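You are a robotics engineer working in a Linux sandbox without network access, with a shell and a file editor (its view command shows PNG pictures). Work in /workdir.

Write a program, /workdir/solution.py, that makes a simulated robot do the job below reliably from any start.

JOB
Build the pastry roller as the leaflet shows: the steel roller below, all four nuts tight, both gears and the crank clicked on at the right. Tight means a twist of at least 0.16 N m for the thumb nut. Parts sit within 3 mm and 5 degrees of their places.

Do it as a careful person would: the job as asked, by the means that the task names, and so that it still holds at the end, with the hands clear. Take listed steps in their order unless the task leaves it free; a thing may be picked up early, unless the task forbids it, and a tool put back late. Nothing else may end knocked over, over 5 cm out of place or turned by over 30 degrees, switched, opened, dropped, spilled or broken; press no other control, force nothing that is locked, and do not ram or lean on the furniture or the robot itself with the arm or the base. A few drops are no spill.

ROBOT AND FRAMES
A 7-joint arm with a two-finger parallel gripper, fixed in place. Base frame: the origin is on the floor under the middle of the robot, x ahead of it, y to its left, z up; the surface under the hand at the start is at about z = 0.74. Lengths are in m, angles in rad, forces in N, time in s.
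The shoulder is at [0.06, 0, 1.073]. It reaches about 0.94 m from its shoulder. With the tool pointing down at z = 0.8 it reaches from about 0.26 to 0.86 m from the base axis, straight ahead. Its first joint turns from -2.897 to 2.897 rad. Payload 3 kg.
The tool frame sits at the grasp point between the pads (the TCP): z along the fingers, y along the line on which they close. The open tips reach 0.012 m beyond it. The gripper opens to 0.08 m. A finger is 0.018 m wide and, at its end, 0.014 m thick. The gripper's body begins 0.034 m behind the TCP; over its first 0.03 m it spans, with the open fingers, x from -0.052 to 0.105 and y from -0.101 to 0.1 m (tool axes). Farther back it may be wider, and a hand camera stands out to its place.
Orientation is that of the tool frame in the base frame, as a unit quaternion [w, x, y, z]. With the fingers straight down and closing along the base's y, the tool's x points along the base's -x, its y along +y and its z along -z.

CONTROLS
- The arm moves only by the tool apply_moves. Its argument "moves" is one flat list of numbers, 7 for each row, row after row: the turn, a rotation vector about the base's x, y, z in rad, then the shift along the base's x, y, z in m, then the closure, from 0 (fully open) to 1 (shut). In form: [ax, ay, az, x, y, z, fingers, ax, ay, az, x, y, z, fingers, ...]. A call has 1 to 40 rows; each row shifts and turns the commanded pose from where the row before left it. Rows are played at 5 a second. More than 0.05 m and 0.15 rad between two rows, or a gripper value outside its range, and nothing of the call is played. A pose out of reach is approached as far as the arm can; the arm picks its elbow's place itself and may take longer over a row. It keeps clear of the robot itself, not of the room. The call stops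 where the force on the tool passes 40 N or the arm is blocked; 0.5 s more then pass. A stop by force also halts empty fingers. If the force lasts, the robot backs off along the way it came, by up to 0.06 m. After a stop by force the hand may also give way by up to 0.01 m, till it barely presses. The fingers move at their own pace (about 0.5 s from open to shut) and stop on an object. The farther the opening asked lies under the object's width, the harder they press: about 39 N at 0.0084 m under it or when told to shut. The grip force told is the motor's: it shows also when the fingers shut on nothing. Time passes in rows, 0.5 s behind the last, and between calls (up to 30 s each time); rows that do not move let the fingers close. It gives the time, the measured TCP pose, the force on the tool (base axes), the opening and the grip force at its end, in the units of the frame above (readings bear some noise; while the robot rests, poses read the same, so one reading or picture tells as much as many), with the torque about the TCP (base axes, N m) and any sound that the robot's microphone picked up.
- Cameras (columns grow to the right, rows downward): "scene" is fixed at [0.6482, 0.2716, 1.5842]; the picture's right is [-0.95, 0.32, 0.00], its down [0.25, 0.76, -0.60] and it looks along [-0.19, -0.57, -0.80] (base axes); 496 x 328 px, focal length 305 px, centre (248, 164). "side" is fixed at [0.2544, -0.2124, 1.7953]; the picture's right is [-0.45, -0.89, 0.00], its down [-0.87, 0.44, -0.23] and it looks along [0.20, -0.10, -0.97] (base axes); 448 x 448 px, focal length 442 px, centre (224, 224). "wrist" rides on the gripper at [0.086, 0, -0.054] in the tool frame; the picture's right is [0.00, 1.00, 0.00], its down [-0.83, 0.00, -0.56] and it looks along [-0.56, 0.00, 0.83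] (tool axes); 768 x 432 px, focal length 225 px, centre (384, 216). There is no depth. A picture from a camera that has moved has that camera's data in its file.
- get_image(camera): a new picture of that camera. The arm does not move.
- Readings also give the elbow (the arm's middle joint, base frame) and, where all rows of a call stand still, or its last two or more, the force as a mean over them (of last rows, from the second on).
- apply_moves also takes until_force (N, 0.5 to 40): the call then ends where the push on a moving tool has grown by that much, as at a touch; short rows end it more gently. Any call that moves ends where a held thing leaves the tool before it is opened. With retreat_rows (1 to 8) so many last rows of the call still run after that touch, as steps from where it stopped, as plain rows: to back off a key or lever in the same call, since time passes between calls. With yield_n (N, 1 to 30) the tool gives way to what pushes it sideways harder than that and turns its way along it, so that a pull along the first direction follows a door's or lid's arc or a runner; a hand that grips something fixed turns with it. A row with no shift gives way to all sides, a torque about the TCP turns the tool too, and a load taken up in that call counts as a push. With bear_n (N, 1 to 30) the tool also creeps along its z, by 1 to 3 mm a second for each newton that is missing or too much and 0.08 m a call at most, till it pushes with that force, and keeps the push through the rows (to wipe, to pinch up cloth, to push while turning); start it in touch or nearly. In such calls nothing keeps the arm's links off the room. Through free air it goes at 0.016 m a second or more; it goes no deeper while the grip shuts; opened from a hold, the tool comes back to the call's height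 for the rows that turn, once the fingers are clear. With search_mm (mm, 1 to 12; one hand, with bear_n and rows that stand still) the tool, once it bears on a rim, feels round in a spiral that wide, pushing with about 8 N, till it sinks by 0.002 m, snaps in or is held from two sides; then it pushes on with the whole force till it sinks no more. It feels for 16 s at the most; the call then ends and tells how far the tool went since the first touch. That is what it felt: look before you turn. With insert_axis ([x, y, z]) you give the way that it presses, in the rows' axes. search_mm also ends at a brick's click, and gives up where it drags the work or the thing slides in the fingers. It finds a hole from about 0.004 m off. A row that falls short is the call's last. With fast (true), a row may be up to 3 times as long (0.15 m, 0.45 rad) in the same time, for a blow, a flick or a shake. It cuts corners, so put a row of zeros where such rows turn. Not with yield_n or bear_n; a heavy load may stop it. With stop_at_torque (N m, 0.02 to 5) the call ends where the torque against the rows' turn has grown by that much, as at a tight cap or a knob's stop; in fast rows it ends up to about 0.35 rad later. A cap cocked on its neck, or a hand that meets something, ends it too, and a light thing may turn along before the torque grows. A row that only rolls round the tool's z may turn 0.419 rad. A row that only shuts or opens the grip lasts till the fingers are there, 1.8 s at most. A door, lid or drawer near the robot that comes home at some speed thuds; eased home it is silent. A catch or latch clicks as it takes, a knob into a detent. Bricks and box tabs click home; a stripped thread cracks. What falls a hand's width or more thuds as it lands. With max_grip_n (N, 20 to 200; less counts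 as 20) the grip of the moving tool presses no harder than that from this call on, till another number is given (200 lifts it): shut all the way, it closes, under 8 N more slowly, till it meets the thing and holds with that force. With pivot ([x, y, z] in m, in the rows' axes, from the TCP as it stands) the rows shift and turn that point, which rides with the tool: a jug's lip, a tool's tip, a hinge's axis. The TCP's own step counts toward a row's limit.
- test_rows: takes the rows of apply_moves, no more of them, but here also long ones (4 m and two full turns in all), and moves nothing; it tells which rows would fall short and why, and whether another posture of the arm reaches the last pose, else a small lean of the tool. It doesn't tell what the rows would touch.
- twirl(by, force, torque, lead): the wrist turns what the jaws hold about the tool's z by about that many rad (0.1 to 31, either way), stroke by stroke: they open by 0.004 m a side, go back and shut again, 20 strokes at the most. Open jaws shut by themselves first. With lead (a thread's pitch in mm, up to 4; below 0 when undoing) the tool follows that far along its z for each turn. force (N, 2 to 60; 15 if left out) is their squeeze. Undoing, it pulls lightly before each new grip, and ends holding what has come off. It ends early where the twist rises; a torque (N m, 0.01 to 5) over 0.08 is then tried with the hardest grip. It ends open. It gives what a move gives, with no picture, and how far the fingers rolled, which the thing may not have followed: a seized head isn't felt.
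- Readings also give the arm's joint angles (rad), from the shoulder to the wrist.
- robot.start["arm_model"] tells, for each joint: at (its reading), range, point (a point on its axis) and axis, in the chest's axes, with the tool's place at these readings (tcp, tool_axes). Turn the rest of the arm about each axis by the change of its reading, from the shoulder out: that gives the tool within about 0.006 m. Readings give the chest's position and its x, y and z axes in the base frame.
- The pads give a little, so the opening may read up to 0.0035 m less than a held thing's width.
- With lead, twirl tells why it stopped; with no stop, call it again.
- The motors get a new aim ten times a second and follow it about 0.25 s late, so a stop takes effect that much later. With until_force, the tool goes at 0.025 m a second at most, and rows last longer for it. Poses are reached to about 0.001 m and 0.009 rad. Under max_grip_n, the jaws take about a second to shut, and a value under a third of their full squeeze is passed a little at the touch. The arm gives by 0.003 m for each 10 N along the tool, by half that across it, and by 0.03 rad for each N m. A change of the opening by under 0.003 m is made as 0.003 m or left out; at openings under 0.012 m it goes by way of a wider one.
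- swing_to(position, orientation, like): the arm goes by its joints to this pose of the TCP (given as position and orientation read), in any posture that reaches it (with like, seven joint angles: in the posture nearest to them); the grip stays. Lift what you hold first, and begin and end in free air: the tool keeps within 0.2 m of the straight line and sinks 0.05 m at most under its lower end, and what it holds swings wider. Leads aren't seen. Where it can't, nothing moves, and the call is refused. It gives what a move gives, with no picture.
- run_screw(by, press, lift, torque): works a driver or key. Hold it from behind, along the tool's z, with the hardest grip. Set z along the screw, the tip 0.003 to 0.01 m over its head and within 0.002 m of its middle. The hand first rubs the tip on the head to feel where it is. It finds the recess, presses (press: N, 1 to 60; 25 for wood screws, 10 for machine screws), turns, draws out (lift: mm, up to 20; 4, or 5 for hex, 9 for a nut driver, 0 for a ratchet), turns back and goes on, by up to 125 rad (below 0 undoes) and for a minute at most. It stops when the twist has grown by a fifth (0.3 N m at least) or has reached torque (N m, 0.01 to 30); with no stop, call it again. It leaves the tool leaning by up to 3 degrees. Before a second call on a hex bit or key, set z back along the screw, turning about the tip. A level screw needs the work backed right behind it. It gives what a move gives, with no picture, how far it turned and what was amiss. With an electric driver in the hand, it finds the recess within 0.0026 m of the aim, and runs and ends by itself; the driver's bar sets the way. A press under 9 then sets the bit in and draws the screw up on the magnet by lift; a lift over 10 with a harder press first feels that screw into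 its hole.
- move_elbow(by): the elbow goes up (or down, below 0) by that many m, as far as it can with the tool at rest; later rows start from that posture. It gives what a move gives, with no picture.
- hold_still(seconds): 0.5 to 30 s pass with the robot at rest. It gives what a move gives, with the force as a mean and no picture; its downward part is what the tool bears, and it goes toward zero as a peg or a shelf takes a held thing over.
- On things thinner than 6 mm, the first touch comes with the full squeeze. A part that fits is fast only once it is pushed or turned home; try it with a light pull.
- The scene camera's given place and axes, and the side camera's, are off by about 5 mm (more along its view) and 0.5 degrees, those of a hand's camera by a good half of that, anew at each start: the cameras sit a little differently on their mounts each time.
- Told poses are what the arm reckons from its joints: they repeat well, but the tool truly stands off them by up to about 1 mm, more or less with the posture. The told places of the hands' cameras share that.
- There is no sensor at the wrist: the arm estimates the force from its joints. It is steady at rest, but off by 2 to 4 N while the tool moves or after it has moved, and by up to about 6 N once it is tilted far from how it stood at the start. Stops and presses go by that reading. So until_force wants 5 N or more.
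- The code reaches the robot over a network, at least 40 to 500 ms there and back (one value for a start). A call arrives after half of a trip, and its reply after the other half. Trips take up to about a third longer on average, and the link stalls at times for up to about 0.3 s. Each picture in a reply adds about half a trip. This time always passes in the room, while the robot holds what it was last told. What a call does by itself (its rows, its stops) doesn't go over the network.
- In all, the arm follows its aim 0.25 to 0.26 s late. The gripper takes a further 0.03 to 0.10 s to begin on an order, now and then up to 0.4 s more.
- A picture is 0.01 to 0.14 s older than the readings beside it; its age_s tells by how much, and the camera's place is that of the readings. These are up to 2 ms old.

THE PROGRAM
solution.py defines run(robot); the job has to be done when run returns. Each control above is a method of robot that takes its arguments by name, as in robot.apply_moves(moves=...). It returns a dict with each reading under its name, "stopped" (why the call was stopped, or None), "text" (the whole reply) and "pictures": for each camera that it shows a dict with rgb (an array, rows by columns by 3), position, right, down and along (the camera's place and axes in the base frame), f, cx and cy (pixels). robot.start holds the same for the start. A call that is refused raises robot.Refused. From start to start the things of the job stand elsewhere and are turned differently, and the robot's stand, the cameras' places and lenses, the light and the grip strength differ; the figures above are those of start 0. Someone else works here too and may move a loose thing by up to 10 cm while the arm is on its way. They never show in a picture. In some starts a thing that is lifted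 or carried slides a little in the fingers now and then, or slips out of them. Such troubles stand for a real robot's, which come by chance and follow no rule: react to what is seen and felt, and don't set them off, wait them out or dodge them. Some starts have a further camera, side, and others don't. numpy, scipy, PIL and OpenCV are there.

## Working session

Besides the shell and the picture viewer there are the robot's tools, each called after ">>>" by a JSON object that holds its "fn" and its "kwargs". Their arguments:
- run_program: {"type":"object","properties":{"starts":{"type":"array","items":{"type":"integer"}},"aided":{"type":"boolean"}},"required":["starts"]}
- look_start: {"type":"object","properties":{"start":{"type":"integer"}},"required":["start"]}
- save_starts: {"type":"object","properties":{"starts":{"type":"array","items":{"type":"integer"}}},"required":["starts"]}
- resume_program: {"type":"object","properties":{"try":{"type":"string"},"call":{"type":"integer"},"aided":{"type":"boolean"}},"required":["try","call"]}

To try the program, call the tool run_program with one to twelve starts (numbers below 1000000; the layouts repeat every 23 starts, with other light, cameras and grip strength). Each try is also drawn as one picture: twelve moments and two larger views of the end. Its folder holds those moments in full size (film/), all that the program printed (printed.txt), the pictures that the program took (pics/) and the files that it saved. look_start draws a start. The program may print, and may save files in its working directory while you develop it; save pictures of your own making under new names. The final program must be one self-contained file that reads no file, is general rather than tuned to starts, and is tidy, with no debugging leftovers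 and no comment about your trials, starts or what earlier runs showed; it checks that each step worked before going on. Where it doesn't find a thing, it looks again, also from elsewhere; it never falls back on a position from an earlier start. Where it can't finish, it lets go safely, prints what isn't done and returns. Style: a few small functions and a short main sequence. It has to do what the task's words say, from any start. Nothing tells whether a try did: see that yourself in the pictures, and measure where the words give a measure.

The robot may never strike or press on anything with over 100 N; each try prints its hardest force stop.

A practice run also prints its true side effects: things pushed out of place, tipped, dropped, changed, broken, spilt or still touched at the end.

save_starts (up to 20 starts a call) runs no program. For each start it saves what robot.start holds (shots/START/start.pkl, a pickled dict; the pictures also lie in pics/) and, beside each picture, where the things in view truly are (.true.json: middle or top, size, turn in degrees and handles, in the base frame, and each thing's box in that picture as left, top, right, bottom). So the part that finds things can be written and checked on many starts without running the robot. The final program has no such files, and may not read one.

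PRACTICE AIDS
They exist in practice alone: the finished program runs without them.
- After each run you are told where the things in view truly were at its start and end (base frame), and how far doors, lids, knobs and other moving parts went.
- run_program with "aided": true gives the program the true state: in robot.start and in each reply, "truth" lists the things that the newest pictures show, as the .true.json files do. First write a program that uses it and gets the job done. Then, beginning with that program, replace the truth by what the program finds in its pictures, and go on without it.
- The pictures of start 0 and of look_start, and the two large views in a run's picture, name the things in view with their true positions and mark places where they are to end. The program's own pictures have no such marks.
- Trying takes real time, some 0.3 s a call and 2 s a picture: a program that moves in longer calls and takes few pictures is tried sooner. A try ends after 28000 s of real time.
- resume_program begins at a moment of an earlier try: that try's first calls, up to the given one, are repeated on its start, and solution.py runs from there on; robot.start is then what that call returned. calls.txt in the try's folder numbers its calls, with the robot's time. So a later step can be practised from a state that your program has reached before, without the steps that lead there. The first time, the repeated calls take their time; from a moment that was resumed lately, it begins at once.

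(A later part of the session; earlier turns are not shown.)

```bash
cd /workdir; cat src/a_geometry.py src/b_parts.py
```

```text
"""Builds the pastry roller: finds each part by its edges, plans a grip, fits it, checks it."""
import collections
import functools
import itertools

import cv2
import numpy as np
from scipy.spatial.distance import cdist
from scipy.spatial.transform import Rotation

MM = 0.001
X, Y, Z = np.eye(3)


# ---------------------------------------------------------------- poses

def pose(rotation=np.eye(3), position=(0, 0, 0)):
    result = np.eye(4)
    result[:3, :3], result[:3, 3] = rotation, position
    return result


def shift(vector):
    return pose(position=vector)


def at(x=0, y=0, z=0):
    """A shift given in mm."""
    return shift(np.array([x, y, z]) * MM)


def turn(axis, degrees):
    return pose(Rotation.from_rotvec(np.radians(degrees) * np.asarray(axis, float)).as_matrix())


def inverse(frame):
    return pose(frame[:3, :3].T, -frame[:3, :3].T @ frame[:3, 3])


def carry(frame, points):
    return points @ frame[:3, :3].T + frame[:3, 3]


def unit(vectors):
    return vectors / np.maximum(np.linalg.norm(vectors, axis=-1, keepdims=True), 1e-12)


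def twist(start, end):
    """The turn and the shift, in the outer axes, that lead from one pose to another."""
    rotation = Rotation.from_matrix(end[:3, :3] @ start[:3, :3].T).as_rotvec()
    return np.r_[rotation, end[:3, 3] - start[:3, 3]]


def twisted(frame, step):
    return pose(Rotation.from_rotvec(step[:3]).as_matrix() @ frame[:3, :3], frame[:3, 3] + step[3:])


def apart(first, second):
    """Distance in metres and angle in degrees between two poses."""
    step = twist(first, second)
    return np.linalg.norm(step[3:]), np.degrees(np.linalg.norm(step[:3]))


# ---------------------------------------------------------------- shapes (sizes in mm)

def box(x, y, z):
    """A solid from three spans; a single number is a width about zero."""
    spans = np.array([(-s / 2, s / 2) if np.isscalar(s) else s for s in (x, y, z)]) * MM
    return spans.min(1), spans.max(1), -1


def rod(axis, span, diameter, at=(0, 0, 0)):
    spans = [span if i == axis else (at[i] - diameter / 2, at[i] + diameter / 2) for i in range(3)]
    return (*box(*spans)[:2], axis)


def line(start, end, spacing=4 * MM):
    count = int(np.clip(round(np.linalg.norm(end - start) / spacing), 2, 24))
    points = start + np.outer((np.arange(count) + 0.5) / count, end - start)
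    return np.c_[points, np.tile(unit(end - start), (count, 1))]


def ring(axis, centre, radius):
    count = 16 if radius < 7 * MM else 24 if radius < 15 * MM else 40
    angle = (np.arange(count)[:, None] + 0.5) * 2 * np.pi / count
    u, v = np.eye(3)[(axis + 1) % 3], np.eye(3)[(axis + 2) % 3]
    return np.c_[centre + radius * (np.cos(angle) * u + np.sin(angle) * v), np.cos(angle) * v - np.sin(angle) * u]


def hole(axis, centre, diameter):
    return ring(axis, np.array(centre) * MM, diameter / 2 * MM)


def solid_edges(low, high, axis):
    if axis >= 0:
        radius = (high - low)[axis - 1] / 2
        ends = [np.where(np.arange(3) == axis, end, (low + high) / 2) for end in (low, high)]
        return [ring(axis, end, radius) for end in ends]
    corners = [np.where(bits, high, low) for bits in itertools.product((0, 1), repeat=3)]
    return [line(corners[i], corners[i + d]) for d in (1, 2, 4) for i in range(8) if not i & d]


def solid_skin(low, high, axis):
    spacing = max(5 * MM, np.max(high - low) / 40)
    ticks = [np.linspace(a, b, int((b - a) / spacing) + 2 + (axis not in (-1, i))) for i, (a, b) in enumerate(zip(low, high))]
    points = np.stack(np.meshgrid(*ticks), -1).reshape(-1, 3)
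    points = points[((points == low) | (points == high)).any(1)]
    if axis >= 0:
        out = (points - (low + high) / 2) * (np.arange(3) != axis)
        points += unit(out) * np.abs(out).max(1, keepdims=True) - out
    return points


class Shape:
    """Boxes and rods along the axes of a part's own frame, with the edges that they show."""

    def __init__(self, solids, marks=(), plain=()):
        self.low, self.high, self.axis = (np.array(column) for column in zip(*solids, *plain))
        self.edges = np.vstack([edge for solid in solids for edge in solid_edges(*solid)] + list(marks))
        self.rods = [solid for solid in solids if solid[2] >= 0]
        self.solids, self.heart = [*solids, *plain], (self.low[0] + self.high[0]) / 2
        self.corners = np.vstack([np.where(bits, self.high, self.low) for bits in itertools.product((0, 1), repeat=3)])

    def skin(self):
        return np.vstack([solid_skin(*solid) for solid in self.solids])

    def spots(self):
        """Scattered points on the first solid."""
        points = solid_skin(*self.solids[0])
        return points[np.arange(150) * 7919 % len(points)]

    def lying(self, rotation):
        """The pose in which the shape, turned so, touches the floor of its frame."""
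        return shift(-carry(rotation, self.skin)[:, 2].min() * Z) @ rotation

    def gap(self, points):
        """The distance of the nearest point from the shape, up to 4 cm; below zero if it lies within."""
        points = points[((points > self.low.min(0) - 0.04) & (points < self.high.max(0) + 0.04)).all(1)]
        middle, half = points[:, None] - (self.low + self.high) / 2, (self.high - self.low) / 2
        beyond = np.abs(middle) - half
        for i in np.flatnonzero(self.axis >= 0):
            axis = self.axis[i]
            beyond[:, i, axis - 1] = np.hypot(middle[:, i, axis - 1], middle[:, i, axis - 2]) - half[i, axis - 1]
            beyond[:, i, axis - 2] = -1
        return np.min(np.linalg.norm(np.maximum(beyond, 0), axis=2) + np.minimum(beyond.max(2), 0), initial=0.04)

    def hides(self, points, eye, grow=-0.2 * MM):
        """Which of the points lie in or behind the shape, as seen from the eye."""
        ray = eye - points
        ray = np.where(np.abs(ray) < 1e-9, 1e-9, ray)[:, None]
        first = (self.low - grow - points[:, None]) / ray
        second = (self.high + grow - points[:, None]) / ray
        near = np.maximum(np.minimum(first, second).max(2), 0)
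        far = np.minimum(np.maximum(first, second).min(2), 1)
        for i in np.flatnonzero(self.axis >= 0):
            across = np.arange(3) != self.axis[i]
            start, way = (points - (self.low[i] + self.high[i]) / 2)[:, across], ray[:, 0, across]
            radius = (self.high[i] - self.low[i])[across][0] / 2 + grow
            square = (way ** 2).sum(1)
            middle = -(start * way).sum(1) / square
            half = np.sqrt(np.maximum(middle ** 2 - ((start ** 2).sum(1) - radius ** 2) / square, 0))
            near[:, i], far[:, i] = np.maximum(near[:, i], middle - half), np.minimum(far[:, i], middle + half)
        return (far > near).any(1)

    def contours(self, eye):
        """Points and directions of all edges, with the outlines that the rods show to the eye."""
        edges = [self.edges]
        for low, high, axis in self.rods:
            along, radius = np.eye(3)[axis], (high - low)[axis - 1] / 2
            centre, half = (low + high) / 2, along * (high - low) / 2
            sight = (eye - centre) * (1 - along)
            cosine = min(radius / max(np.linalg.norm(sight), 1e-9), 1)
            for sign in (1, -1):
                out = cosine * unit(sight) + sign * np.sqrt(1 - cosine ** 2) * np.cross(along, unit(sight))
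                edges.append(line(centre + radius * out - half, centre + radius * out + half))
        return np.vstack(edges)

    def outline(self, eye):
        edges = self.contours(eye)
        return edges[~self.hides(edges[:, :3], eye)]


# ---------------------------------------------------------------- the parts (sizes in mm)

POSTS = [(x, y) for x in (-85, 85) for y in (-30, 30)]
POST_TOP = 173 * MM
UPRIGHT, HALF_TURN, UPSIDE_DOWN = np.eye(4), turn(Z, 180), turn(X, 180)
ALL_ROUND = range(-180, 180, 15)
Hold = collections.namedtuple('Hold', 'frame width cost')


def holds(centre, width, closing, approach, tilts=ALL_ROUND, cost=0.0):
    """Tool poses in a part's frame about one closing line, with the hand either way round."""
    ways = [(side * closing, turn(closing, tilt)[:3, :3] @ approach) for tilt in tilts for side in (1, -1)]
    return [Hold(at(*centre) @ pose(np.array([np.cross(y, z), y, z]).T), width * MM, cost) for y, z in ways]


def pushes(face, tilts):
    """Tool poses in which the fingers, astride the shaft, touch a hub's outer face with the corners of their tips."""
    return [hold for tilt in tilts
            for hold in holds(carry(turn(Y, tilt), np.array([9, 0, 11.6])) + face * X, 5, Y, -Z, [tilt])]


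def spins(axis):
    return [turn(axis, angle) for angle in ALL_ROUND if angle]


class Kind:
    """A sort of part, with its shape, its paint and its holds.

    Rests are its poses as it comes with the kit. It can also lie on the bare table, or lean on something.
    From close by, a part may show only some edges of its shape truly.
    Twins are the turns that leave it looking the same; fits are further turns in which it goes on its seat.
    """

    def __init__(self, name, shape, paint, rests, lies=(), leans=(), twins=(), fits=(), holds=(), pushes=(),
                 light=False, close=None):
        self.name, self.shape, self.close, self.paint, self.light = name, shape, close or shape, paint, light
        self.holds, self.pushes = holds, pushes
        self.twins, self.fits = np.array([UPRIGHT, *twins]), np.array([UPRIGHT, *fits])
        self.rests, self.lies = rests, [shape.lying(rotation) for rotation in lies]
        self.postures = rests + [frame for frame in self.lies + [shape.lying(rotation) for rotation in leans]
                                 if not any(np.allclose(frame, rest, atol=MM) for rest in rests)]

    def alike(self, first, second):
        """Whether the part looks the same when turned as in either pose."""
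        return np.abs((first @ self.twins - second)[:, :3, :3]).max((1, 2)).min() < 0.01


def block(name, height, paint, grooves):
    top = height / 2
    marks = [hole(2, (0, y, z), 9.2) for y in (-30, 30) for z in (-top, top)]
    for side in grooves:
        marks += [line(np.array([-8, y, side * top]) * MM, np.array([8, y, side * top]) * MM) for y in (-6.3, 6.3)]
        arcs = np.vstack([hole(0, (x, 0, side * top), 12.6) for x in (-8, 8)])
        marks.append(arcs[np.abs(arcs[:, 2]) < top * MM])
    shape = Shape([box(16, 84, height)], marks)
    for side in grooves:
        points, along_y = shape.edges[:, :3] / MM, np.abs(shape.edges[:, 4]) > 0.999
        shape.edges = shape.edges[~(along_y & (np.abs(points[:, 1]) < 6.3) & (side * points[:, 2] > top - 0.1))]
    grips = [hold for y in (0, 15, 33) for z in (top - 5, 5 - top) for hold in holds((0, y, z), 16, X, -Z, cost=y / 30)]
    grips += [hold for y in (15, 33) for x in (-8, 8) for hold in holds((x, y, 0), height, Z, -X, cost=1.5)]
    flips = [UPSIDE_DOWN, turn(Y, 180)] if len(grooves) == 2 else []
    lies = [UPRIGHT, turn(Y, 90), turn(X, 90)] + [UPSIDE_DOWN] * (not flips)
    return Kind(name, shape, paint, [at(z=top)], lies, twins=[HALF_TURN] + flips, holds=grips,
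                pushes=holds((0, 0, top + 11.6), -10, X, -Z, [0]), light=True)


def roller(name, reach, paint):
    shape = Shape([rod(0, 120, 40), rod(0, (60, 76), 18), rod(0, (-76, -60), 18), rod(0, (76, 94), 12),
                   rod(0, (-96, -76), 12), rod(0, (94, reach), 10)])
    grips = [hold for x in (0, -15, 15) for hold in holds((x, 0, 0), 40, Y, -Z, range(-30, 31, 15), abs(x) / 15)]
    return Kind(name, shape, paint, [at(z=28)], [UPRIGHT], twins=spins(X), holds=grips)


def gear(name, paint):
    shape = Shape([rod(0, 12, 42.5), rod(0, (6, 14), 22)], [hole(0, (x, 0, 0), 10.4) for x in (-6, 14)])
    close = Shape(shape.solids[1:], [hole(0, (x, 0, 0), 10.4) for x in (-6, 14)] * 3, shape.solids[:1])
    grips = holds((9.5, 0, 3), 41, Y, -Z, range(20, 76, 5)) + holds((12, 0, 5), 41, Y, -Z, range(35, 61, 5), 0.2)
    grips += holds((5, 0, 5), 41, Y, -Z, (10, 15, 20), 0.3) + holds((0, 0, 5), 41, Y, -Z, (-15, 0), 1)
    grips += holds((-3, 0, 6), 41, Y, -Z, range(-60, -29, 5), 1)
    return Kind(name, shape, paint, [at(z=28)], [UPRIGHT, turn(Y, -90), turn(Y, 90)], twins=spins(X), holds=grips,
                pushes=pushes(14, range(10, 61, 5)), close=close)


def feed_table():
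    shape = Shape([box(116, 54, (32, 36)), box(40, 8, (-52, 32)), box((-58, -54.5), 54, (36, 52)),
                   box((54.5, 58), 54, (36, 52))])
    grips = holds((0, 0, 39), 54, Y, -Z, range(-45, 46, 15))
    grips += [hold for y in (-18, 0, 18) for z in (50, 53)
              for hold in holds((56.2, y, z), 3.5, X, -Z, range(-90, 91, 15), z / 30)]
    grips += [hold for z in (-30, 0) for hold in holds((0, 0, z), 40, X, Z, range(-120, 121, 15), 2)]
    tipped = turn(X, 74.7)
    leans = [turn(X, pitch) @ turn(Z, roll) for pitch in (60, 75, 88) for roll in (-14, 0, 14)]
    return Kind('feed table', shape, 'steel', [at(z=52), at(z=62), shape.lying(tipped)], [tipped, UPSIDE_DOWN], leans,
                [HALF_TURN], holds=grips, pushes=holds((0, 0, 47.6), -10, Y, -Z, [0]))


def cross_bar():
    shape = Shape([box(196, 20, 8)], [hole(2, (x, 0, z), 9.3) for x in (-85, 85) for z in (-4, 4)])
    grips = [hold for x in (0, -20, 20) for z in (5, 10)
             for hold in holds((x, 0, z), 20, Y, -Z, range(-45, 46, 15), abs(x) / 20 + z / 10)]
    return Kind('cross bar', shape, 'red', [at(z=16)], [UPRIGHT], twins=[HALF_TURN, UPSIDE_DOWN, turn(Y, 180)],
                holds=grips, pushes=holds((0, 0, 15.6), -10, Y, -Z, [0]))


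def thumb_nut():
    shape = Shape([rod(2, (-3.5, 8.5), 27.6), rod(2, (-8.5, -3.5), 18)], [hole(2, (0, 0, z), 8.6) for z in (-8.5, 8.5)])
    grips = holds((0, 0, 5.5), 28, Y, -Z, (0,)) + holds((0, 0, 9), 28, Y, -Z, range(-50, 51, 10), 3)
    grips += holds((4, 0, -8), 28, Y, Z, range(-50, -29, 5), 3)
    return Kind('thumb nut', shape, 'black', [at(z=8.5)], [UPRIGHT, turn(Y, 90), UPSIDE_DOWN], twins=spins(Z), holds=grips)


def crank():
    shape = Shape([rod(0, (21, 64), 22, (0, 0, -60)), rod(0, (0, 23), 22), box((15, 20), 13, (-66, -11))],
                  [hole(0, (0, 0, 0), 10)])
    sides = [turn(X, 90), turn(X, -90)]
    grips = [hold._replace(frame=at(z=-60) @ turn(X, spin) @ hold.frame) for spin in range(0, 360, 45)
             for up in (4, 7) for hold in holds((39, 0, up), 22, Y, -Z, range(-45, 46, 15), up / 6)]
    grips += [hold for side in (1, -1) for x, z, width in ((11.5, 0, 23), (17.5, -30, 5))
              for hold in holds((x, 7 * side, z), width, X, -side * Y, range(-45, 46, 15), 3)]
    return Kind('crank', shape, 'wood', [shape.lying(side) for side in sides], sides, fits=spins(X), holds=grips,
                pushes=pushes(23, range(10, 61, 5)))


BASE = Kind('base', Shape(
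    [box(216, (-72, 66), (0, 14)), box(52.6, (-63.3, -42.7), (14, 52.5))]
    + [box((x - 9.3, x + 9.3), 87, (14, 62)) for x in (-85, 85)]
    + [rod(2, (62, 172.5), 8, (x, y, 0)) for x, y in POSTS],
    solid_edges(*box(41, (-57.5, -48.5), (45, 52.5))) + [hole(2, (x, y, 173.4), 6.2) for x, y in POSTS]),
    'teal', [UPRIGHT])
LEAFLET = Kind('leaflet', Shape([box(420, (0, 2), (0, 300))]), 'cream', [at(z=4) @ turn(X, -30)])
HOLDER = Kind('holder', Shape([box(80, 70, (0, 10)), box(53, 21, (10, 40))], solid_edges(*box(41, 9, (30, 40)))),
              'wood', [UPRIGHT], twins=[HALF_TURN])
BOTTOM, DOUBLE = block('bottom bearing', 22, 'yellow', [1]), block('double bearing', 41.6, 'white', [1, -1])
COVER = block('bearing cover', 24, 'black', [-1])
STEEL, WOODEN = roller('steel roller', 137, 'steel'), roller('wooden roller', 113, 'brown')
YELLOW, BLUE = gear('yellow gear', 'yellow'), gear('blue gear', 'blue')
FEED, BAR, NUT, CRANK = feed_table(), cross_bar(), thumb_nut(), crank()

# The low wooden stands on which some parts come.
RACK, CRADLE, TRESTLE = (Kind('stand', Shape([box(x, y, (0, 6))]), 'wood', [UPRIGHT])
                         for x, y in ((144, 76), (54, 64), (130, 56)))
STANDS = {STEEL: RACK, WOODEN: RACK, YELLOW: CRADLE, BLUE: CRADLE, BAR: TRESTLE}

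# A seat: the part's place on the base, the way in, how far before its place the part meets its guide,
# how far before its place it may be let go to slide the rest, how far short it may stop, and the push in N.
Seat = collections.namedtuple('Seat', 'kind frame way entry slide leeway push', defaults=(0, 2.5 * MM, 12))
PITCH, CLICKING = 1.25, (BLUE, YELLOW, CRANK)


def on_posts(kind, x, y, z):
    top, bottom = z * MM + kind.shape.high[:, 2].max(), z * MM + kind.shape.low[:, 2].min()
    return Seat(kind, at(x, y, z), -Z, POST_TOP - bottom, max(POST_TOP - top - 4 * MM, 0))


SEATS = [*(on_posts(BOTTOM, x, 0, 73) for x in (-85, 85)),
         Seat(STEEL, at(z=84), -Z, 10 * MM, 0),
         Seat(FEED, at(0, -53, 66), -Z, 38.5 * MM, 22 * MM),
         *(on_posts(DOUBLE, x, 0, 104.7) for x in (-85, 85)),
         Seat(WOODEN, at(z=125.3), -Z, 10 * MM, 0),
         *(on_posts(COVER, x, 0, 137.3) for x in (-85, 85)),
         *(on_posts(BAR, 0, y, 153.5) for y in (30, -30)),
         *(on_posts(NUT, x, y, 166)._replace(leeway=11.5 * MM, push=10) for x, y in POSTS),
         Seat(YELLOW, at(100, 0, 84), -X, 43 * MM, 27 * MM),
         Seat(BLUE, at(100, 0, 125.3), -X, 19 * MM),
         Seat(CRANK, at(114, 0, 84), -X, 23 * MM)]
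KIT = collections.Counter([seat.kind for seat in SEATS] + [HOLDER])


def with_part(assembly, seat):
    """The base as it looks with one more part in its place."""
    offset, part = seat.frame[:3, 3], seat.kind.shape
    shape = Shape(assembly.shape.solids + [(low + offset, high + offset, axis) for low, high, axis in part.solids])
    shape.edges = np.vstack([assembly.shape.edges, part.edges + np.r_[offset, 0, 0, 0]])
    return Kind(assembly.name, shape, assembly.paint, assembly.rests)
```

```bash
cd /workdir; cat src/c_vision.py src/c_vision2.py
```

```text
# ---------------------------------------------------------------- seeing

MOUNT = at(86.2, 0, -55.5) @ turn(Y, -34.2) @ turn(Z, 90)
ON_TABLE = (0.2, 0.2, 20, 20, 20, 0.5)
ANYWHERE = (10, 10, 10, 10, 10, 10)
IN_HAND = (2, 8, 2, 6, 1, 5)
STEADY = (0.4, 0.7, 0.4, 0.7, 0.3, 0.5)
MOUNTING = (0.5, 0.5, 0.5, 4, 4, 4)

# A paint: the ranges of its hue in degrees, of its saturation, and of its brightness beside that of the table.
PAINTS = {'red': ((-20, 14), (0.3, 1), (0.3, 9)), 'brown': ((5, 33), (0.15, 0.85), (0.15, 1.1)),
          'wood': ((18, 44), (0.2, 0.85), (0.3, 9)), 'yellow': ((35, 62), (0.3, 1), (0.25, 9)),
          'teal': ((145, 195), (0.18, 1), (0.2, 9)), 'blue': ((200, 260), (0.15, 1), (0.15, 9)),
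          'black': ((-30, 330), (0, 0.25), (0, 0.58)), 'white': ((-30, 330), (0, 0.2), (0.42, 9)),
          'steel': ((-30, 330), (0, 0.2), (0.35, 9)), 'cream': ((-30, 330), (0, 0.25), (0.6, 9))}


class Thing:
    """One part, where it is believed to be, the seat that it fills, and the tool poses that failed on it."""

    def __init__(self, kind, frame):
        self.kind, self.frame, self.seat, self.misses = kind, frame, None, []
        self.fresh = self.fast = False

    @property
    def skin(self):
        return carry(self.frame, self.kind.shape.skin)

    def gap(self, points):
        return self.kind.shape.gap(carry(inverse(self.frame), points))

    @property
    def heart(self):
        return carry(self.frame, self.kind.shape.heart)

    def hides(self, points, eye, grow=-0.2 * MM):
        local = inverse(self.frame)
        return self.kind.shape.hides(carry(local, points), carry(local, eye), grow)


def fingers(width):
    half = width / 2 / MM
    return [box(x, (side * (half + inner), side * (half + outer)), z) for side in (1, -1)
            for x, inner, outer, z in ((18, 0, 14, (-8, 11.6)), (20, 2, 21, (-20, -8)), (22, 3, 28, (-35, -20)))]


class View:
    """A picture of the hand's camera. The lens is the camera's true pose in the frame of the told one."""

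    def __init__(self, picture, width, lens):
        axes = np.array([picture['right'], picture['down'], picture['along']]).T
        self.told = pose(Rotation.from_matrix(axes).as_matrix(), picture['position'])
        self.tool, self.camera = self.told @ inverse(MOUNT), self.told @ lens
        self.focal, self.centre = picture['f'], np.array([picture['cx'], picture['cy']]) - 0.5
        self.image = cv2.GaussianBlur(np.asarray(picture['rgb'], np.float32), (0, 0), 0.6)
        self.size = np.array(self.image.shape[1::-1])
        self.hand = width and Shape([box(42, 206, (-100, -35)), *fingers(width)])

    def edge_distance(self):
        """For each of eight directions, how far each pixel lies from an edge that runs about that way."""
        right, down = (cv2.Sobel(self.image, cv2.CV_32F, *order) for order in ((1, 0), (0, 1)))
        doubled = np.arctan2((2 * right * down).sum(2), (right ** 2 - down ** 2).sum(2))
        edges = cv2.Canny(self.image.astype(np.uint8), 20, 40, L2gradient=True) > 0
        masks = [edges & (np.cos(doubled - way * np.pi / 4) > 0.75) for way in range(8)]
        return np.array([cv2.distanceTransform(np.uint8(~mask), cv2.DIST_L2, 3) for mask in masks])

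    def colours(self):
        """Hue, saturation and brightness, with the grey of the table taken as white."""
        samples = self.image[::4, ::4].reshape(-1, 3)
        greys = samples[(samples.min(1) > 0.85 * samples.max(1)) & (samples.min(1) > 90)]
        grey = np.percentile(greys, 60, axis=0) if len(greys) else 160
        colours = cv2.cvtColor(np.float32((self.image + 1) / grey), cv2.COLOR_RGB2HSV)
        colours[..., 0] = (colours[..., 0] + 30) % 360 - 30
        return colours

    def painted(self, points, paint):
        """Which of the points show in a paint's colour."""
        (low, high), (columns, rows) = np.transpose(PAINTS[paint]), self.pixels(points)
        return ((self.colours[rows, columns] >= low) & (self.colours[rows, columns] <= high)).all(-1)

    def project(self, points):
        local = carry(inverse(self.camera), points)
        return local[..., :2] / np.maximum(local[..., 2:], 1e-3) * self.focal + self.centre

    def pixels(self, points):
        return np.moveaxis(np.clip(self.project(points) + 0.5, 0, self.size - 1).astype(int), -1, 0)

    def sees(self, points, others=()):
        """Which points lie in the picture, with neither the hand nor other things before them."""
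        pixels = self.project(points)
        seen = ((pixels > 4) & (pixels < self.size - 5)).all(1)
        if self.hand:
            seen[seen] = ~self.hand.hides(carry(inverse(self.tool), points[seen]), MOUNT[:3, 3], 2.5 * MM)
        for other in others:
            seen[seen] = ~other.hides(points[seen], self.camera[:3, 3])
        return seen

    def outline(self, thing, others=()):
        """The thing's visible edges, as points and directions in its own frame."""
        eye = carry(inverse(thing.frame), self.camera[:3, 3])
        edges = (thing.kind.close if np.linalg.norm(eye) < 0.115 else thing.kind.shape).outline(eye)
        return edges[self.sees(carry(thing.frame, edges[:, :3]), others)]

    def normals(self, frame, edges):
        pixels = self.project(carry(frame, edges[:, :3]))
        along = unit(self.project(carry(frame, edges[:, :3] + 1e-4 * edges[:, 3:])) - pixels)
        return pixels, along[:, ::-1] * (1, -1)

    def offsets(self, pixels, normals, reach):
        """How far along each normal the picture has an edge, and how far that edge can be trusted."""
        steps = np.arange(-reach - 1, reach + 1.01, 0.5)
        grid, along = pixels[:, None] + steps[:, None] * normals[:, None], normals[:, None, ::-1] * (1, -1)
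        profile = sum(cv2.remap(self.image, (grid + side * along).astype(np.float32), None, cv2.INTER_CUBIC)
                      for side in (-1, 0, 1)) / 3
        slope = np.linalg.norm(profile[:, 2:] - profile[:, :-2], axis=2)
        peak = (slope[:, 1:-1] >= slope[:, :-2]) & (slope[:, 1:-1] > slope[:, 2:])
        merit = peak * np.sqrt(slope[:, 1:-1]) * np.exp(-(steps[2:-2] / reach) ** 2)
        best = merit.argmax(1)
        before, here, after = (slope[np.arange(len(best)), best + i] for i in range(3))
        offsets = steps[best + 2] + 0.25 * (before - after) / np.minimum(before - 2 * here + after, -1e-6)
        return np.clip(offsets, -reach, reach), np.clip((here - 3) / 10, 0, 1) * (merit.max(1) > 0)

    def equations(self, frame, edges, reach):
        """How the edges move in the picture with a twist of the thing and of the lens, and how far they should."""
        pixels, normals = self.normals(frame, edges)
        points = carry(frame, edges[:, :3])
        local = carry(inverse(self.camera), points)
        slope = np.c_[normals, -(normals * local[:, :2]).sum(1) / local[:, 2]] * self.focal / local[:, 2:]
        outer = slope @ self.camera[:3, :3].T
        return np.c_[np.cross(points - frame[:3, 3], outer), outer, -np.cross(local, slope), -slope,
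                     np.transpose(self.offsets(pixels, normals, reach))]


def fit(thing, views, slack, others=(), reaches=(8, 6, 4, 3, 2, 1.5, 1.5), axes=np.eye(3), lens_slack=(0,) * 6):
    """Moves the thing, and the lens if it has slack, till its edges lie on those in the pictures.

    A slack holds the likely errors: three turns in degrees and three shifts in mm, along the given axes.
    Tells the share of the edges that were matched.
    """
    units = np.tile(np.repeat([np.radians(1), MM], 3), 2) * np.r_[slack, lens_slack]
    basis = np.eye(12)
    basis[:3, :3] = basis[3:6, 3:6] = axes
    basis, total, share = basis * units, np.zeros(12), 0.0
    for count, reach in enumerate(reaches):
        if count % 3 == 0:
            outlines = [(view, view.outline(thing, others)) for view in views]
        rows = [view.equations(thing.frame, edges, reach) for view, edges in outlines if len(edges)]
        if sum(map(len, rows)) < 12:
            return 0.0
        rows, step = np.vstack(rows), np.zeros(12)
        slopes, offsets, trust = rows[:, :12] @ basis, rows[:, 12], rows[:, 13]
        for _ in range(5):
            weights = trust / (1 + ((offsets - slopes @ step) / (0.25 * reach)) ** 2) / reach
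            step = np.linalg.solve((slopes.T * weights) @ slopes + np.eye(12), (slopes.T * weights) @ offsets - total)
        total, change = total + step, basis @ step
        thing.frame, share = twisted(thing.frame, change[:6]), np.mean(trust * (np.abs(offsets - slopes @ step) < 0.8))
        for view in views:
            view.camera = view.camera @ twisted(np.eye(4), change[6:])
    return share


# ---------------------------------------------------------------- finding things

DOUBTFUL, FAIR, SURE = 0.33, 0.48, 0.62


@functools.lru_cache(4000)
def rough_outline(shape, eye):
    edges = shape.outline(np.array(eye))
    return edges[::len(edges) // 60 + 1]


def disc(radius, spacing):
    ticks = np.arange(-(radius // spacing), radius // spacing + 1) * spacing
    spots = np.stack(np.meshgrid(ticks, ticks, [0]), -1).reshape(-1, 3)
    return spots[np.linalg.norm(spots, axis=1) <= radius]


def likeness(view, shape, frame, shifts, blur):
    """For each shift of a pose, how near the shape's edges come to edges of the picture that run the same way."""
    eye = carry(inverse(frame), view.camera[:3, 3])
    edges = rough_outline(shape, tuple(np.round(eye / 0.06) * 0.06 + MM))
    normals = view.normals(frame, edges)[1]
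    ways = np.round(np.arctan2(normals[:, 1], normals[:, 0]) * 8 / np.pi).astype(int) % 8
    columns, rows = view.pixels(carry(frame, edges[:, :3]) + shifts[:, None])
    reach = max(1.5 * blur * view.focal / np.linalg.norm(eye), 2)
    return np.maximum(1 - view.edge_distance[ways, rows, columns] / reach, 0).mean(1)


def scan(view, shape, frame, spots, headings, blur):
    """The best poses from turning a shape about its heart and putting that over the spots, as (likeness, pose)."""
    middle, found = spots.mean(0), []
    centred = shift(-carry(frame, shape.heart) * (1, 1, 0)) @ frame
    for heading in headings:
        turned = shift(middle) @ turn(Z, heading) @ centred
        scores = likeness(view, shape, turned, spots - middle, blur)
        found += [(scores[i], shift(spots[i] - middle) @ turned) for i in np.argsort(-scores)[:3]]
    return found


def guesses(view, kind, rest, middle, radius, others):
    """Poses near a place, at its height, in which a resting part would look much like what the picture shows."""
    shape, rest = kind.shape, shift(middle * Z) @ rest
    blur = max(3 * MM, 0.07 * np.linalg.norm(shape.corners - shape.heart, axis=1).max())
    hearts = middle * (1, 1, 0) + disc(radius, 1.3 * blur) + carry(rest, shape.heart) * Z
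    hearts = hearts[view.painted(hearts[:, None] + blur * np.array([X, -X, Y, -Y]), kind.paint).any(1)]
    spots = hearts[view.sees(hearts, others)] * (1, 1, 0)
    period = min([angle for angle in (15, 180) if kind.alike(turn(Z, angle) @ rest, rest)] + [360])
    cells = np.round(spots / 0.12) @ (1, 1000, 0)
    rough = [guess for cell in np.unique(cells)
             for guess in scan(view, shape, rest, spots[cells == cell], range(0, period, 10), blur)]
    fine = []
    for _, frame in strongest(rough, shape, 4, 2 * blur):
        spots = carry(frame, shape.heart) * (1, 1, 0) + disc(1.5 * blur, 0.3 * blur)
        for way in range(0, period, 180):
            fine.append(max(scan(view, shape, frame, spots, way + np.arange(-6, 7, 2), 0.4 * blur), key=score))
    return fine


def score(entry):
    return entry[0]


def strongest(scored, shape, count, spacing):
    """The best of the scored poses, no two of them nearly the same."""
    kept, corners = [], []
    for entry in sorted(scored, key=score, reverse=True):
        here = carry(entry[1], np.array([shape.heart, shape.corners[0]]))
        if len(kept) < count and all(np.abs(here - there).max() > spacing for there in corners):
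            kept.append(entry)
            corners.append(here)
    return kept


def paint_share(thing, views, others):
    """How much of what shows of the thing's main solid has its paint."""
    points = carry(thing.frame, thing.kind.shape.spots)
    inward = 0.1 * thing.heart + 0.9 * points
    marks = [view.painted(inward[view.sees(points, [thing, *others])], thing.kind.paint) for view in views]
    return np.concatenate(marks + [[0]]).mean()


def best_views(views, thing, others, count):
    """The views that see a thing from nearest by and most from above."""
    corners = carry(thing.frame, thing.kind.shape.corners[::len(thing.kind.shape.solids)])
    seeing = [view for view in views if view.sees(0.7 * corners + 0.3 * thing.heart, others).sum() > 2]
    sights = [view.camera[:3, 3] - thing.heart for view in seeing]
    return [seeing[i] for i in np.argsort([sight @ sight / max(sight[2], MM) for sight in sights])[:count]]


def settle(thing, views, others, slack=ON_TABLE):
    """Fits a thing to the pictures that show it best; tells how well its edges and its paint agree with them."""
    views = best_views(views, thing, others, 3)
    share = fit(thing, views, slack, others, reaches=(5, 4, 3, 2, 1.5, 1.5))
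    return share * min(1, 1.5 * paint_share(thing, views, others))


def candidates(kind, rests, places, views, others, askew=False):
    """Things of a kind that the views may show at the places (view, middle, radius), as (merit, thing), best first."""
    scored = [guess for view, middle, radius in places for rest in rests
              for guess in guesses(view, kind, rest, middle, radius, others)]
    trials = [(Thing(kind, frame), slack) for _, frame in strongest(scored, kind.shape, 10 + 2 * len(rests), 3 * MM)
              for slack in [ON_TABLE] + [ANYWHERE] * askew]
    return sorted([(settle(thing, views, others, slack) - 0.04 * (slack is ANYWHERE), thing) for thing, slack in trials],
                  key=score, reverse=True)


def refit(thing, view, slack, others, nudges, axes=np.eye(3)):
    """Fits a thing to one picture, from nudged poses too unless it matches well at once; tells how well."""
    best, start = 0.0, thing.frame
    for nudge in [np.zeros(6), *nudges]:
        trial = Thing(thing.kind, twisted(start, np.r_[axes @ np.radians(nudge[:3]), axes @ nudge[3:] * MM]))
        share = fit(trial, [view], slack, others, (12, 8, 6, 4, 3, 2, 1.5, 1.5), axes)
        if share > best + 0.04:
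            best, thing.frame = share, trial.frame
        if best > 0.75:
            break
    return best


def either_way(*steps):
    return [sign * np.array(step) for step in steps for sign in (1, -1)]
```

```bash
cd /workdir; cat src/d_arm.py src/e_room.py src/e_search.py
```

```text
# ---------------------------------------------------------------- the arm

OPEN = 0.08


class Trouble(Exception):
    """A step did not go as planned."""


class Blocked(Trouble):
    """A move cannot be made, and the arm has not moved."""


class Kinematics:
    """Where the joints put the tool and the links, and which joint angles reach a pose."""

    def __init__(self, start):
        model = start['arm_model']
        chest = pose(np.array(start['chest axes']).T, start['chest position'])
        self.zero, self.limits = np.array(model['at']), np.array(model['range'])
        self.points = carry(chest, np.array(model['point']))
        self.axes = unit(np.array(model['axis']) @ chest[:3, :3].T)
        self.tool = chest @ pose(Rotation.from_matrix(np.array(model['tool_axes']).T).as_matrix(), model['tcp'])
        self.shoulder = self.points[1]

    def forward(self, joints):
        """The tool's pose, and a point on each joint's axis with the axis."""
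        spins = Rotation.from_rotvec(self.axes * (joints - self.zero)[:, None]).as_matrix()
        moved, points, axes = np.eye(4), [], []
        for spin, point, axis in zip(spins, self.points, self.axes):
            points.append(carry(moved, point))
            axes.append(moved[:3, :3] @ axis)
            moved = moved @ pose(spin, point - spin @ point)
        return moved @ self.tool, np.array(points), np.array(axes)

    def solve(self, goal, joints, elbow=None):
        """Joint angles near the given ones that reach the goal clear of their limits, or None."""
        low, high = self.limits[:, 0] + 0.12, self.limits[:, 1] - 0.12
        low[3] = 0.62
        for count in range(40):
            tool, points, axes = self.forward(joints)
            error = twist(tool, goal)
            if (count > 2 or elbow is None) and np.abs(error).max() < 5e-4:
                return joints
            jacobian = np.c_[axes, np.cross(axes, tool[:3, 3] - points)].T
            solver = jacobian.T @ np.linalg.inv(jacobian @ jacobian.T + 1e-4 * np.eye(6))
            ease = (0.5 * (elbow - joints[2]) if count < 8 and elbow is not None else 0) * np.eye(7)[2]
            step = solver @ (error - jacobian @ ease) + ease
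            joints = np.clip(joints + step * min(1, 0.6 / np.abs(step).max()), low, high)
        return None

    def within_reach(self, goals):
        """A quick test of poses by the distance of the wrist from the shoulder."""
        offset = goals[..., :3, 3] - 0.207 * goals[..., :3, 2] - self.shoulder
        along = (offset * goals[..., :3, 2]).sum(-1)
        return np.hypot(np.sqrt(np.abs((offset ** 2).sum(-1) - along ** 2)) - 0.088, along) < 0.717

    def posture(self, goal, elbow=0):
        """The joint angles for a pose with the elbow up, and swung aside by an angle, or None."""
        offset = goal[:3, 3] - 0.2 * goal[:3, 2] - self.shoulder
        if not self.within_reach(goal):
            return None
        joints = np.array([np.arctan2(offset[1], offset[0]) - 0.8 * elbow, 0.4, elbow, 1.8, 0, 1.0, 0])
        rolls = np.linspace(*self.limits[6], 9)[1:-1]
        seeds = sorted((np.r_[joints[:6], roll] for roll in rolls), key=lambda q: apart(self.forward(q)[0], goal)[1])
        return self.solve(goal, seeds[0], elbow)


class Arm:
    """Moves the tool through poses, and keeps the newest readings."""

    def __init__(self, robot):
        self.robot, self.model, self.opening, self.snaps = robot, Kinematics(robot.start), OPEN, 0
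        self.read(robot.start)
        self.aim = self.tool

    def read(self, reply):
        self.reply, self.width = reply, reply['width']
        self.tool = pose(Rotation.from_quat(np.roll(reply['orientation'], -1)).as_matrix(), reply['position'])
        self.joints = np.array(reply['joint angles'])
        self.snaps += any(word in str(reply.get('heard')) for word in ('snap', 'click'))
        return reply['stopped'] or ('the arm touched something' if 'leant on' in reply['text'] else None)

    def call(self, control, **arguments):
        try:
            return self.read(getattr(self.robot, control)(**arguments))
        except self.robot.Refused as refusal:
            raise Blocked(f'{control} was refused: {refusal}') from refusal

    def act(self, control, **arguments):
        """Runs a control after which the commanded pose is the one reached; tells why it stopped, or None."""
        stopped = self.call(control, **arguments)
        self.aim = self.tool
        return stopped

    def move(self, *goals, pace=0.04, rest=0, **options):
        """Goes straight from goal to goal; tells why it was stopped, or None."""
        rows, closure = [], 1 - self.opening / OPEN
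        for goal in goals:
            step = twist(self.aim, goal)
            count = int(max(np.linalg.norm(step[:3]) / 0.14, np.linalg.norm(step[3:]) / pace)) + 1
            rows += [[*(step / count), closure]] * count
            self.aim = goal
        rows += [[0] * 6 + [closure]] * rest
        for first in range(0, len(rows), 40):
            stopped = self.call('apply_moves', moves=np.ravel(rows[first:first + 40]).tolist(), **options)
            if stopped or 'bear_n' in options:
                self.aim = self.tool
                return stopped
        if apart(self.aim, self.tool)[0] > 12 * MM:
            self.aim = self.tool
            return 'fell short'
        return None

    def swing(self, end):
        """Goes straight from the present joint angles to others; tells why it was stopped, or None."""
        for joints in np.linspace(self.joints, end, int(np.abs(end - self.joints)[:4].max() / 0.9) + 2)[1:]:
            goal = self.model.forward(joints)[0]
            try:
                stopped = self.act('swing_to', position=goal[:3, 3].tolist(), like=joints.tolist(),
                                   orientation=np.roll(Rotation.from_matrix(goal[:3, :3]).as_quat(), 1).tolist())
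            except Blocked:
                stopped = self.move(*(self.model.forward(step)[0] for step in np.linspace(self.joints, joints, 12)[1:]))
            if stopped:
                return stopped
        return None

    def steer(self, goal, **options):
        """Goes to a pose near by, allowing for how far the tool stood off its aim."""
        lag = self.aim[:3, 3] - self.tool[:3, 3]
        return self.move(shift(lag * (np.linalg.norm(lag) < 3.5 * MM)) @ goal, **options)

    def jaws(self, *openings):
        """Takes the fingers through the openings, one to a row."""
        openings = np.clip([*openings, openings[-1]], 0, OPEN)
        self.opening = openings[-1]
        if self.call('apply_moves', moves=np.c_[np.zeros((len(openings), 6)), 1 - openings / OPEN].ravel().tolist()):
            self.aim = self.tool


# ---------------------------------------------------------------- moving about the room

@functools.lru_cache
def hand(width_mm):
    return Shape([box(38, 204, (-82, -34.5)), box(64, 204, (-105, -82)), box((-52.5, -19), 31, (-82, -45)),
                  box((78, 105.5), 26, (-80, -50)), box((19, 78), 14, (-96, -70)), rod(2, (-280, -105), 104),
                  box(60, 180, (-160, -105)), *fingers(width_mm * MM)])


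FOREARM = Shape([rod(1, (-56, 130), 104), box(84, (15, 128), (-200, 0)), rod(2, (-400, -160), 120)])
SLANTS = [Z] + [Z + slant * turn(Z, heading)[:3, 0] for slant in (0.3, 0.9) for heading in range(0, 360, 45)]


class Room:
    """The arm among the things that are known, and the thing that it holds."""

    def __init__(self, robot):
        self.robot, self.arm = robot, Arm(robot)
        self.things, self.base, self.table, self.lens = [], None, 0.74, np.eye(4)
        self.held, self.in_hand, self.grip, self.origin = None, np.eye(4), 0.0, None
        self.lost, self.built, self.ground = {}, [], np.zeros((0, 3))

    def look(self):
        view = View(self.robot.get_image(camera='wrist')['pictures']['wrist'], self.arm.width, self.lens)
        self.arm.tool = view.tool
        if self.held:
            self.held.frame = view.tool @ self.in_hand
        return view

    def others(self, *spared):
        return [thing for thing in self.things if thing not in spared and thing is not self.held]

    def loose(self, *kinds):
        return [thing for thing in self.others() if thing.kind in (kinds or KIT) and not thing.seat]

    def seated(self, seat):
        return next((thing for thing in self.things if thing.seat is seat), None)

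    def lacks(self, kind):
        return sum(entry.kind is kind for entry in self.things + self.built) < KIT[kind]

    def forget(self, thing):
        """Gives up the belief in a thing's place, and notes where to look for it first."""
        self.things.remove(thing)
        self.lost[thing.kind] = thing.heart

    def merge(self, thing):
        """Counts a part that is home as a piece of the base from now on."""
        self.things.remove(thing)
        self.built.append(thing.seat)
        self.base.kind = with_part(self.base.kind, thing.seat)

    def move_base(self, frame):
        change = frame @ np.linalg.inv(self.base.frame)
        for thing in self.things:
            if thing.seat or thing is self.base:
                thing.frame = change @ thing.frame

    def on_table(self, point):
        return np.r_[point[:2], self.table]

    def cloud(self, *spared):
        return np.vstack([np.zeros((1, 3))] + [thing.skin for thing in self.others(*spared)])

    def clearance(self, tool, width, cloud):
        """How far the hand stays from the points and from the table."""
        shape = hand(round(width / MM))
        return min(shape.gap(carry(inverse(tool), cloud)), carry(tool, shape.edges[:, :3])[:, 2].min() - self.table + MM)

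    def link_clearance(self, joints, cloud):
        """How far the forearm stays from the points and from the table."""
        _, points, axes = self.arm.model.forward(joints)
        frame = pose(np.array([np.cross(axes[5], axes[4]), axes[5], axes[4]]).T, points[5])
        return min(FOREARM.gap(carry(inverse(frame), cloud)), carry(frame, FOREARM.corners)[:, 2].min() - self.table)

    def posture(self, first, last, cloud):
        """Joint angles for one pose from which the arm gets on to another with its forearm clear, or None."""
        for elbow in (0, 0.5, -0.5):
            joints = self.arm.model.posture(first, elbow)
            onward = None if joints is None else self.arm.model.solve(last, joints)
            if onward is None:
                return None
            if min(self.link_clearance(joints, cloud), self.link_clearance(onward, cloud)) > 8 * MM:
                return joints
        return None

    def path_clearance(self, joints, cloud):
        """How far the hand, the links and the held thing stay from everything."""
        tool = self.arm.model.forward(joints)[0]
        gaps = [self.clearance(tool, max(self.arm.width, self.arm.opening), cloud), self.link_clearance(joints, cloud)]
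        if self.held:
            load = Thing(self.held.kind, tool @ self.in_hand)
            return np.array(gaps + [min(load.gap(cloud), load.skin[:, 2].min() - self.table)])
        return np.array(gaps)

    def climb(self, joints, height, cloud):
        """The joint angles at the top of a straight and clear way up to a height, or None."""
        tool, least = self.arm.model.forward(joints)[0], np.minimum(self.path_clearance(joints, cloud) - MM, 2 * MM)
        for slant in SLANTS:
            top = joints
            for rise in np.arange(0, height - tool[2, 3], 0.012) + 0.012:
                top = self.arm.model.solve(shift(rise * slant) @ tool, top)
                if top is None or (self.path_clearance(top, cloud) < least).any():
                    break
            else:
                return top
        return None

    def route(self, end, lowest, cloud):
        """The lowest way to a posture that keeps clear: the joint angles at both ends of its level part."""
        for spare in (20 * MM, 8 * MM):
            for height in self.table + np.arange(lowest, 0.47, 0.036):
                tops = [self.climb(joints, height, cloud) for joints in (self.arm.joints, end)]
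                if any(top is None for top in tops):
                    break
                path = np.linspace(*tops, int(np.abs(tops[1] - tops[0]).max() / 0.03) + 2)
                if all(self.path_clearance(joints, cloud).min() > spare for joints in path):
                    return tops
        raise Blocked('there is no free way')

    def travel(self, goal, onward=None, lowest=0.1):
        """Goes to a pose through free air, in a posture that suits the pose that comes after it."""
        arm, cloud = self.arm, self.cloud()
        end = self.posture(goal, goal if onward is None else onward, cloud)
        if end is None:
            raise Blocked('a pose is out of reach')
        up, over = self.route(end, lowest, cloud)
        self.expect_free(arm.move(arm.model.forward(up)[0]))
        self.expect_free(arm.swing(over))
        self.expect_free(arm.move(goal))

    def expect_held(self):
        """Notices when the held thing has left the fingers."""
        if self.held and (self.arm.width < 0.5 * self.grip or 'left the tool' in str(self.arm.reply['stopped'])):
            thing, self.held = self.held, None
            thing.frame = self.arm.tool @ self.in_hand
            self.forget(thing)
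            raise Trouble(f'the {thing.kind.name} slipped out')

    def expect_free(self, stopped):
        self.expect_held()
        if stopped:
            raise Trouble(f'the arm was stopped: {stopped}')


# ---------------------------------------------------------------- searching

def look_at(room, point, swing=0, pitch=75, distance=0.3):
    """A picture of a point, from as steep and as near as the arm can get safely, or None."""
    offset, cloud = point - room.arm.model.shoulder, room.cloud()
    for flatter, farther in sorted(itertools.product(range(0, 49, 8), (0, 0.04, 0.08, 0.14)),
                                   key=lambda pair: pair[0] + 300 * pair[1]):
        sight = turn(Z, np.degrees(np.arctan2(offset[1], offset[0])) + swing) @ turn(Y, pitch - flatter)
        tool = shift(point) @ sight @ pose(np.array([Y, Z, X]).T) @ shift(-(distance + farther) * Z) @ inverse(MOUNT)
        joints = room.posture(tool, tool, cloud) if tool[2, 3] > room.table + 0.15 else None
        if joints is not None and room.path_clearance(joints, cloud).min() > 25 * MM:
            try:
                room.travel(tool, lowest=0.15)
            except Blocked:
                continue
            return room.look()
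    return None


def looks(room, point, angles, distance):
    views = [look_at(room, point, swing, pitch, distance) for swing, pitch in angles]
    return [view for view in views if view]


def ring_round(room, middle, radius):
    """Points on the table round a middle that are in reach and not behind the leaflet, in one sweep."""
    count, shoulder = int(radius * 20) + 1, room.on_table(room.arm.model.shoulder)
    outward = unit(middle - shoulder)
    points = [middle + radius * carry(turn(Z, 360 * (i + 0.5) / count), outward) for i in range(count)]
    leaflets = [inverse(thing.frame) for thing in room.things if thing.kind is LEAFLET]
    return [point for point in points if 0.3 < np.linalg.norm(point - shoulder) < 0.98
            and all(carry(leaflet, point)[1] < 0.05 for leaflet in leaflets)]


def vacant(room, thing):
    """Whether no known thing takes up the room of this one."""
    return all(np.linalg.norm(other.heart - thing.heart) > 12 * MM and other.gap(thing.skin) > -4 * MM
               for other in room.others(thing) if other.kind not in STANDS.values())


def examine(room, kind, point, heights, radius):
    """Looks at a place from near by and from three sides, for a part in any posture; tells if it was found."""
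    views = looks(room, point, ((-50, 75), (0, 70), (50, 75)), 0.22 + radius / 2)
    places = [(view, room.on_table(point) + height * Z, radius) for view in views for height in heights]
    for merit, thing in candidates(kind, kind.postures, places, views, room.others(), askew=True):
        thing.frame = shift(max(room.table - thing.skin[:, 2].min(), 0) * Z) @ thing.frame
        if merit > FAIR and vacant(room, thing):
            room.things.append(thing)
            thing.fresh = True
            return True
    return False


def identify(room, kinds, places, views, thorough):
    """Takes note of the missing things that the pictures show; if thorough, also examines doubtful ones."""
    found = [entry for kind in kinds if room.lacks(kind)
             for entry in candidates(kind, kind.postures if thorough else kind.rests, places, views, room.others(), thorough)]
    examined = []
    for merit, thing in sorted(found, key=score, reverse=True):
        if merit > DOUBTFUL and room.lacks(thing.kind) and vacant(room, thing):
            tried = [point for kind, point in examined if kind is thing.kind]
            if merit > SURE and not thorough:
                room.things.append(thing)
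            elif thorough and len(tried) < 4 and all(np.linalg.norm(thing.heart - point) > 0.04 for point in tried):
                examined.append((thing.kind, thing.heart))
                examine(room, thing.kind, thing.heart, [0], 0.05)


def search(room, kinds, middle, radii, swing=0, places=()):
    """Looks for missing things in widening rings round a point; tells whether it has them all."""
    places = list(places)
    for radius in radii:
        points = ring_round(room, room.on_table(middle), radius)
        views = [look_at(room, point, swing, distance=0.3 + 0.1 * radius) for point in points]
        places += [(view, point, 0.22) for view, point in zip(views, points) if view]
        identify(room, kinds, places, [place[0] for place in places], thorough=False)
        if not any(map(room.lacks, kinds)):
            return True
    identify(room, [kind for kind in kinds if kind.holds], places, [place[0] for place in places], thorough=True)
    return not any(map(room.lacks, kinds))


def find_near(room, kind):
    """Looks for a part round the place where it was lost, on the table and on the base."""
    point = room.lost.pop(kind)
    over_base = np.linalg.norm((point - room.base.heart)[:2]) < 0.2
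    if not examine(room, kind, room.on_table(point) + 0.05 * over_base * Z, [0, 0.012], 0.16) and over_base:
        examine(room, kind, room.base.heart + 0.1 * Z, np.arange(0.05, 0.18, 0.018), 0.13)


def find(room, kind):
    """Finds one more part of a kind: all over the table, then from other sides."""
    count = len(room.loose(kind))
    for swing in (0, 60, -60):
        search(room, [kind], room.base.heart, (0.14, 0.33, 0.55), swing)
        if len(room.loose(kind)) > count:
            return
    raise Trouble(f'the {kind.name} is not to be seen')


def spot_base(room, fixed):
    """A first idea of the base, from the fixed cameras or else from a sweep of the hand's."""
    shoulder = room.on_table(room.arm.model.shoulder)
    points = [shoulder + carry(turn(Z, angle), 0.55 * X) for angle in (0, 40, 80, 120, -40, -80, -120)]
    sweep = ((look_at(room, point, pitch=60, distance=0.48), point, 0.4) for point in points)
    for view, middle, radius in itertools.chain([(view, shoulder, 0.9) for view in fixed], sweep):
        found = view and candidates(BASE, BASE.rests, [(view, middle, radius)], [view], [])
        if found and found[0][0] > FAIR:
            yield found[0][1]


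def calibrate(room, guess):
    """Finds the base and the true mounting of the hand's camera together; gives the pictures, if they agree."""
    room.things, room.lens = [guess], np.eye(4)
    views = looks(room, guess.heart + 0.05 * Z, ((-70, 60), (-30, 80), (0, 56), (30, 80), (70, 60)), 0.29)
    for _, base in candidates(BASE, BASE.rests, [(view, room.on_table(guess.heart), 0.13) for view in views[1:3]],
                              views, [])[:1]:
        if len(views) > 2 and fit(base, views, (0.1, 0.1, 10, 10, 10, 0.3), lens_slack=MOUNTING) > FAIR:
            room.things, room.base, room.lens = [base], base, inverse(views[0].told) @ views[0].camera
            return views
    return []


def find_leaflet(room, fixed):
    """The leaflet stands near the base and is in the way of the hand."""
    middle = room.on_table(room.base.heart)
    for view in fixed:
        fit(room.base, [view], (0,) * 6, lens_slack=(0.5, 0.5, 0.5, 5, 5, 8))
    views = fixed[:1] + looks(room, middle + 0.2 * Z, ((-30, 35), (30, 35)), 0.3)
    found = candidates(LEAFLET, LEAFLET.rests, [(view, middle, 0.45) for view in views], views, [room.base])
    room.things += [thing for merit, thing in found[:1] if merit > DOUBTFUL]


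def survey(room):
    """Finds the base, the leaflet and the parts of the kit."""
    pictures = room.robot.start['pictures']
    fixed = [View(pictures[name], 0, np.eye(4)) for name in ('scene', 'side') if name in pictures]
    room.arm.move(shift(max(room.table + 0.36 - room.arm.aim[2, 3], 0) * Z) @ room.arm.aim)
    views = next(filter(None, (calibrate(room, guess) for guess in spot_base(room, fixed))), None)
    if not views:
        raise Trouble('the base is not to be seen')
    find_leaflet(room, fixed)
    middle = room.on_table(room.base.heart)
    search(room, list(KIT), middle, (0.33, 0.55), places=[(view, middle, 0.26) for view in views])
    room.ground = room.cloud()[1:] * (1, 1, 0)
    room.ground = room.ground[room.cloud()[1:, 2] < room.table + 0.03]
    for thing in room.loose(*STANDS, FEED):
        level = np.array([unit(thing.frame[:3, 0] * (1, 1, 0)), unit(np.cross(Z, thing.frame[:3, 0])), Z]).T
        stand = STANDS.get(thing.kind, HOLDER)
        raised = thing.skin[:, 2].min() > room.table + 4 * MM
        if raised and (stand is not HOLDER or room.lacks(HOLDER)):
            room.things.append(Thing(stand, pose(level, room.on_table(thing.frame[:3, 3]))))
```

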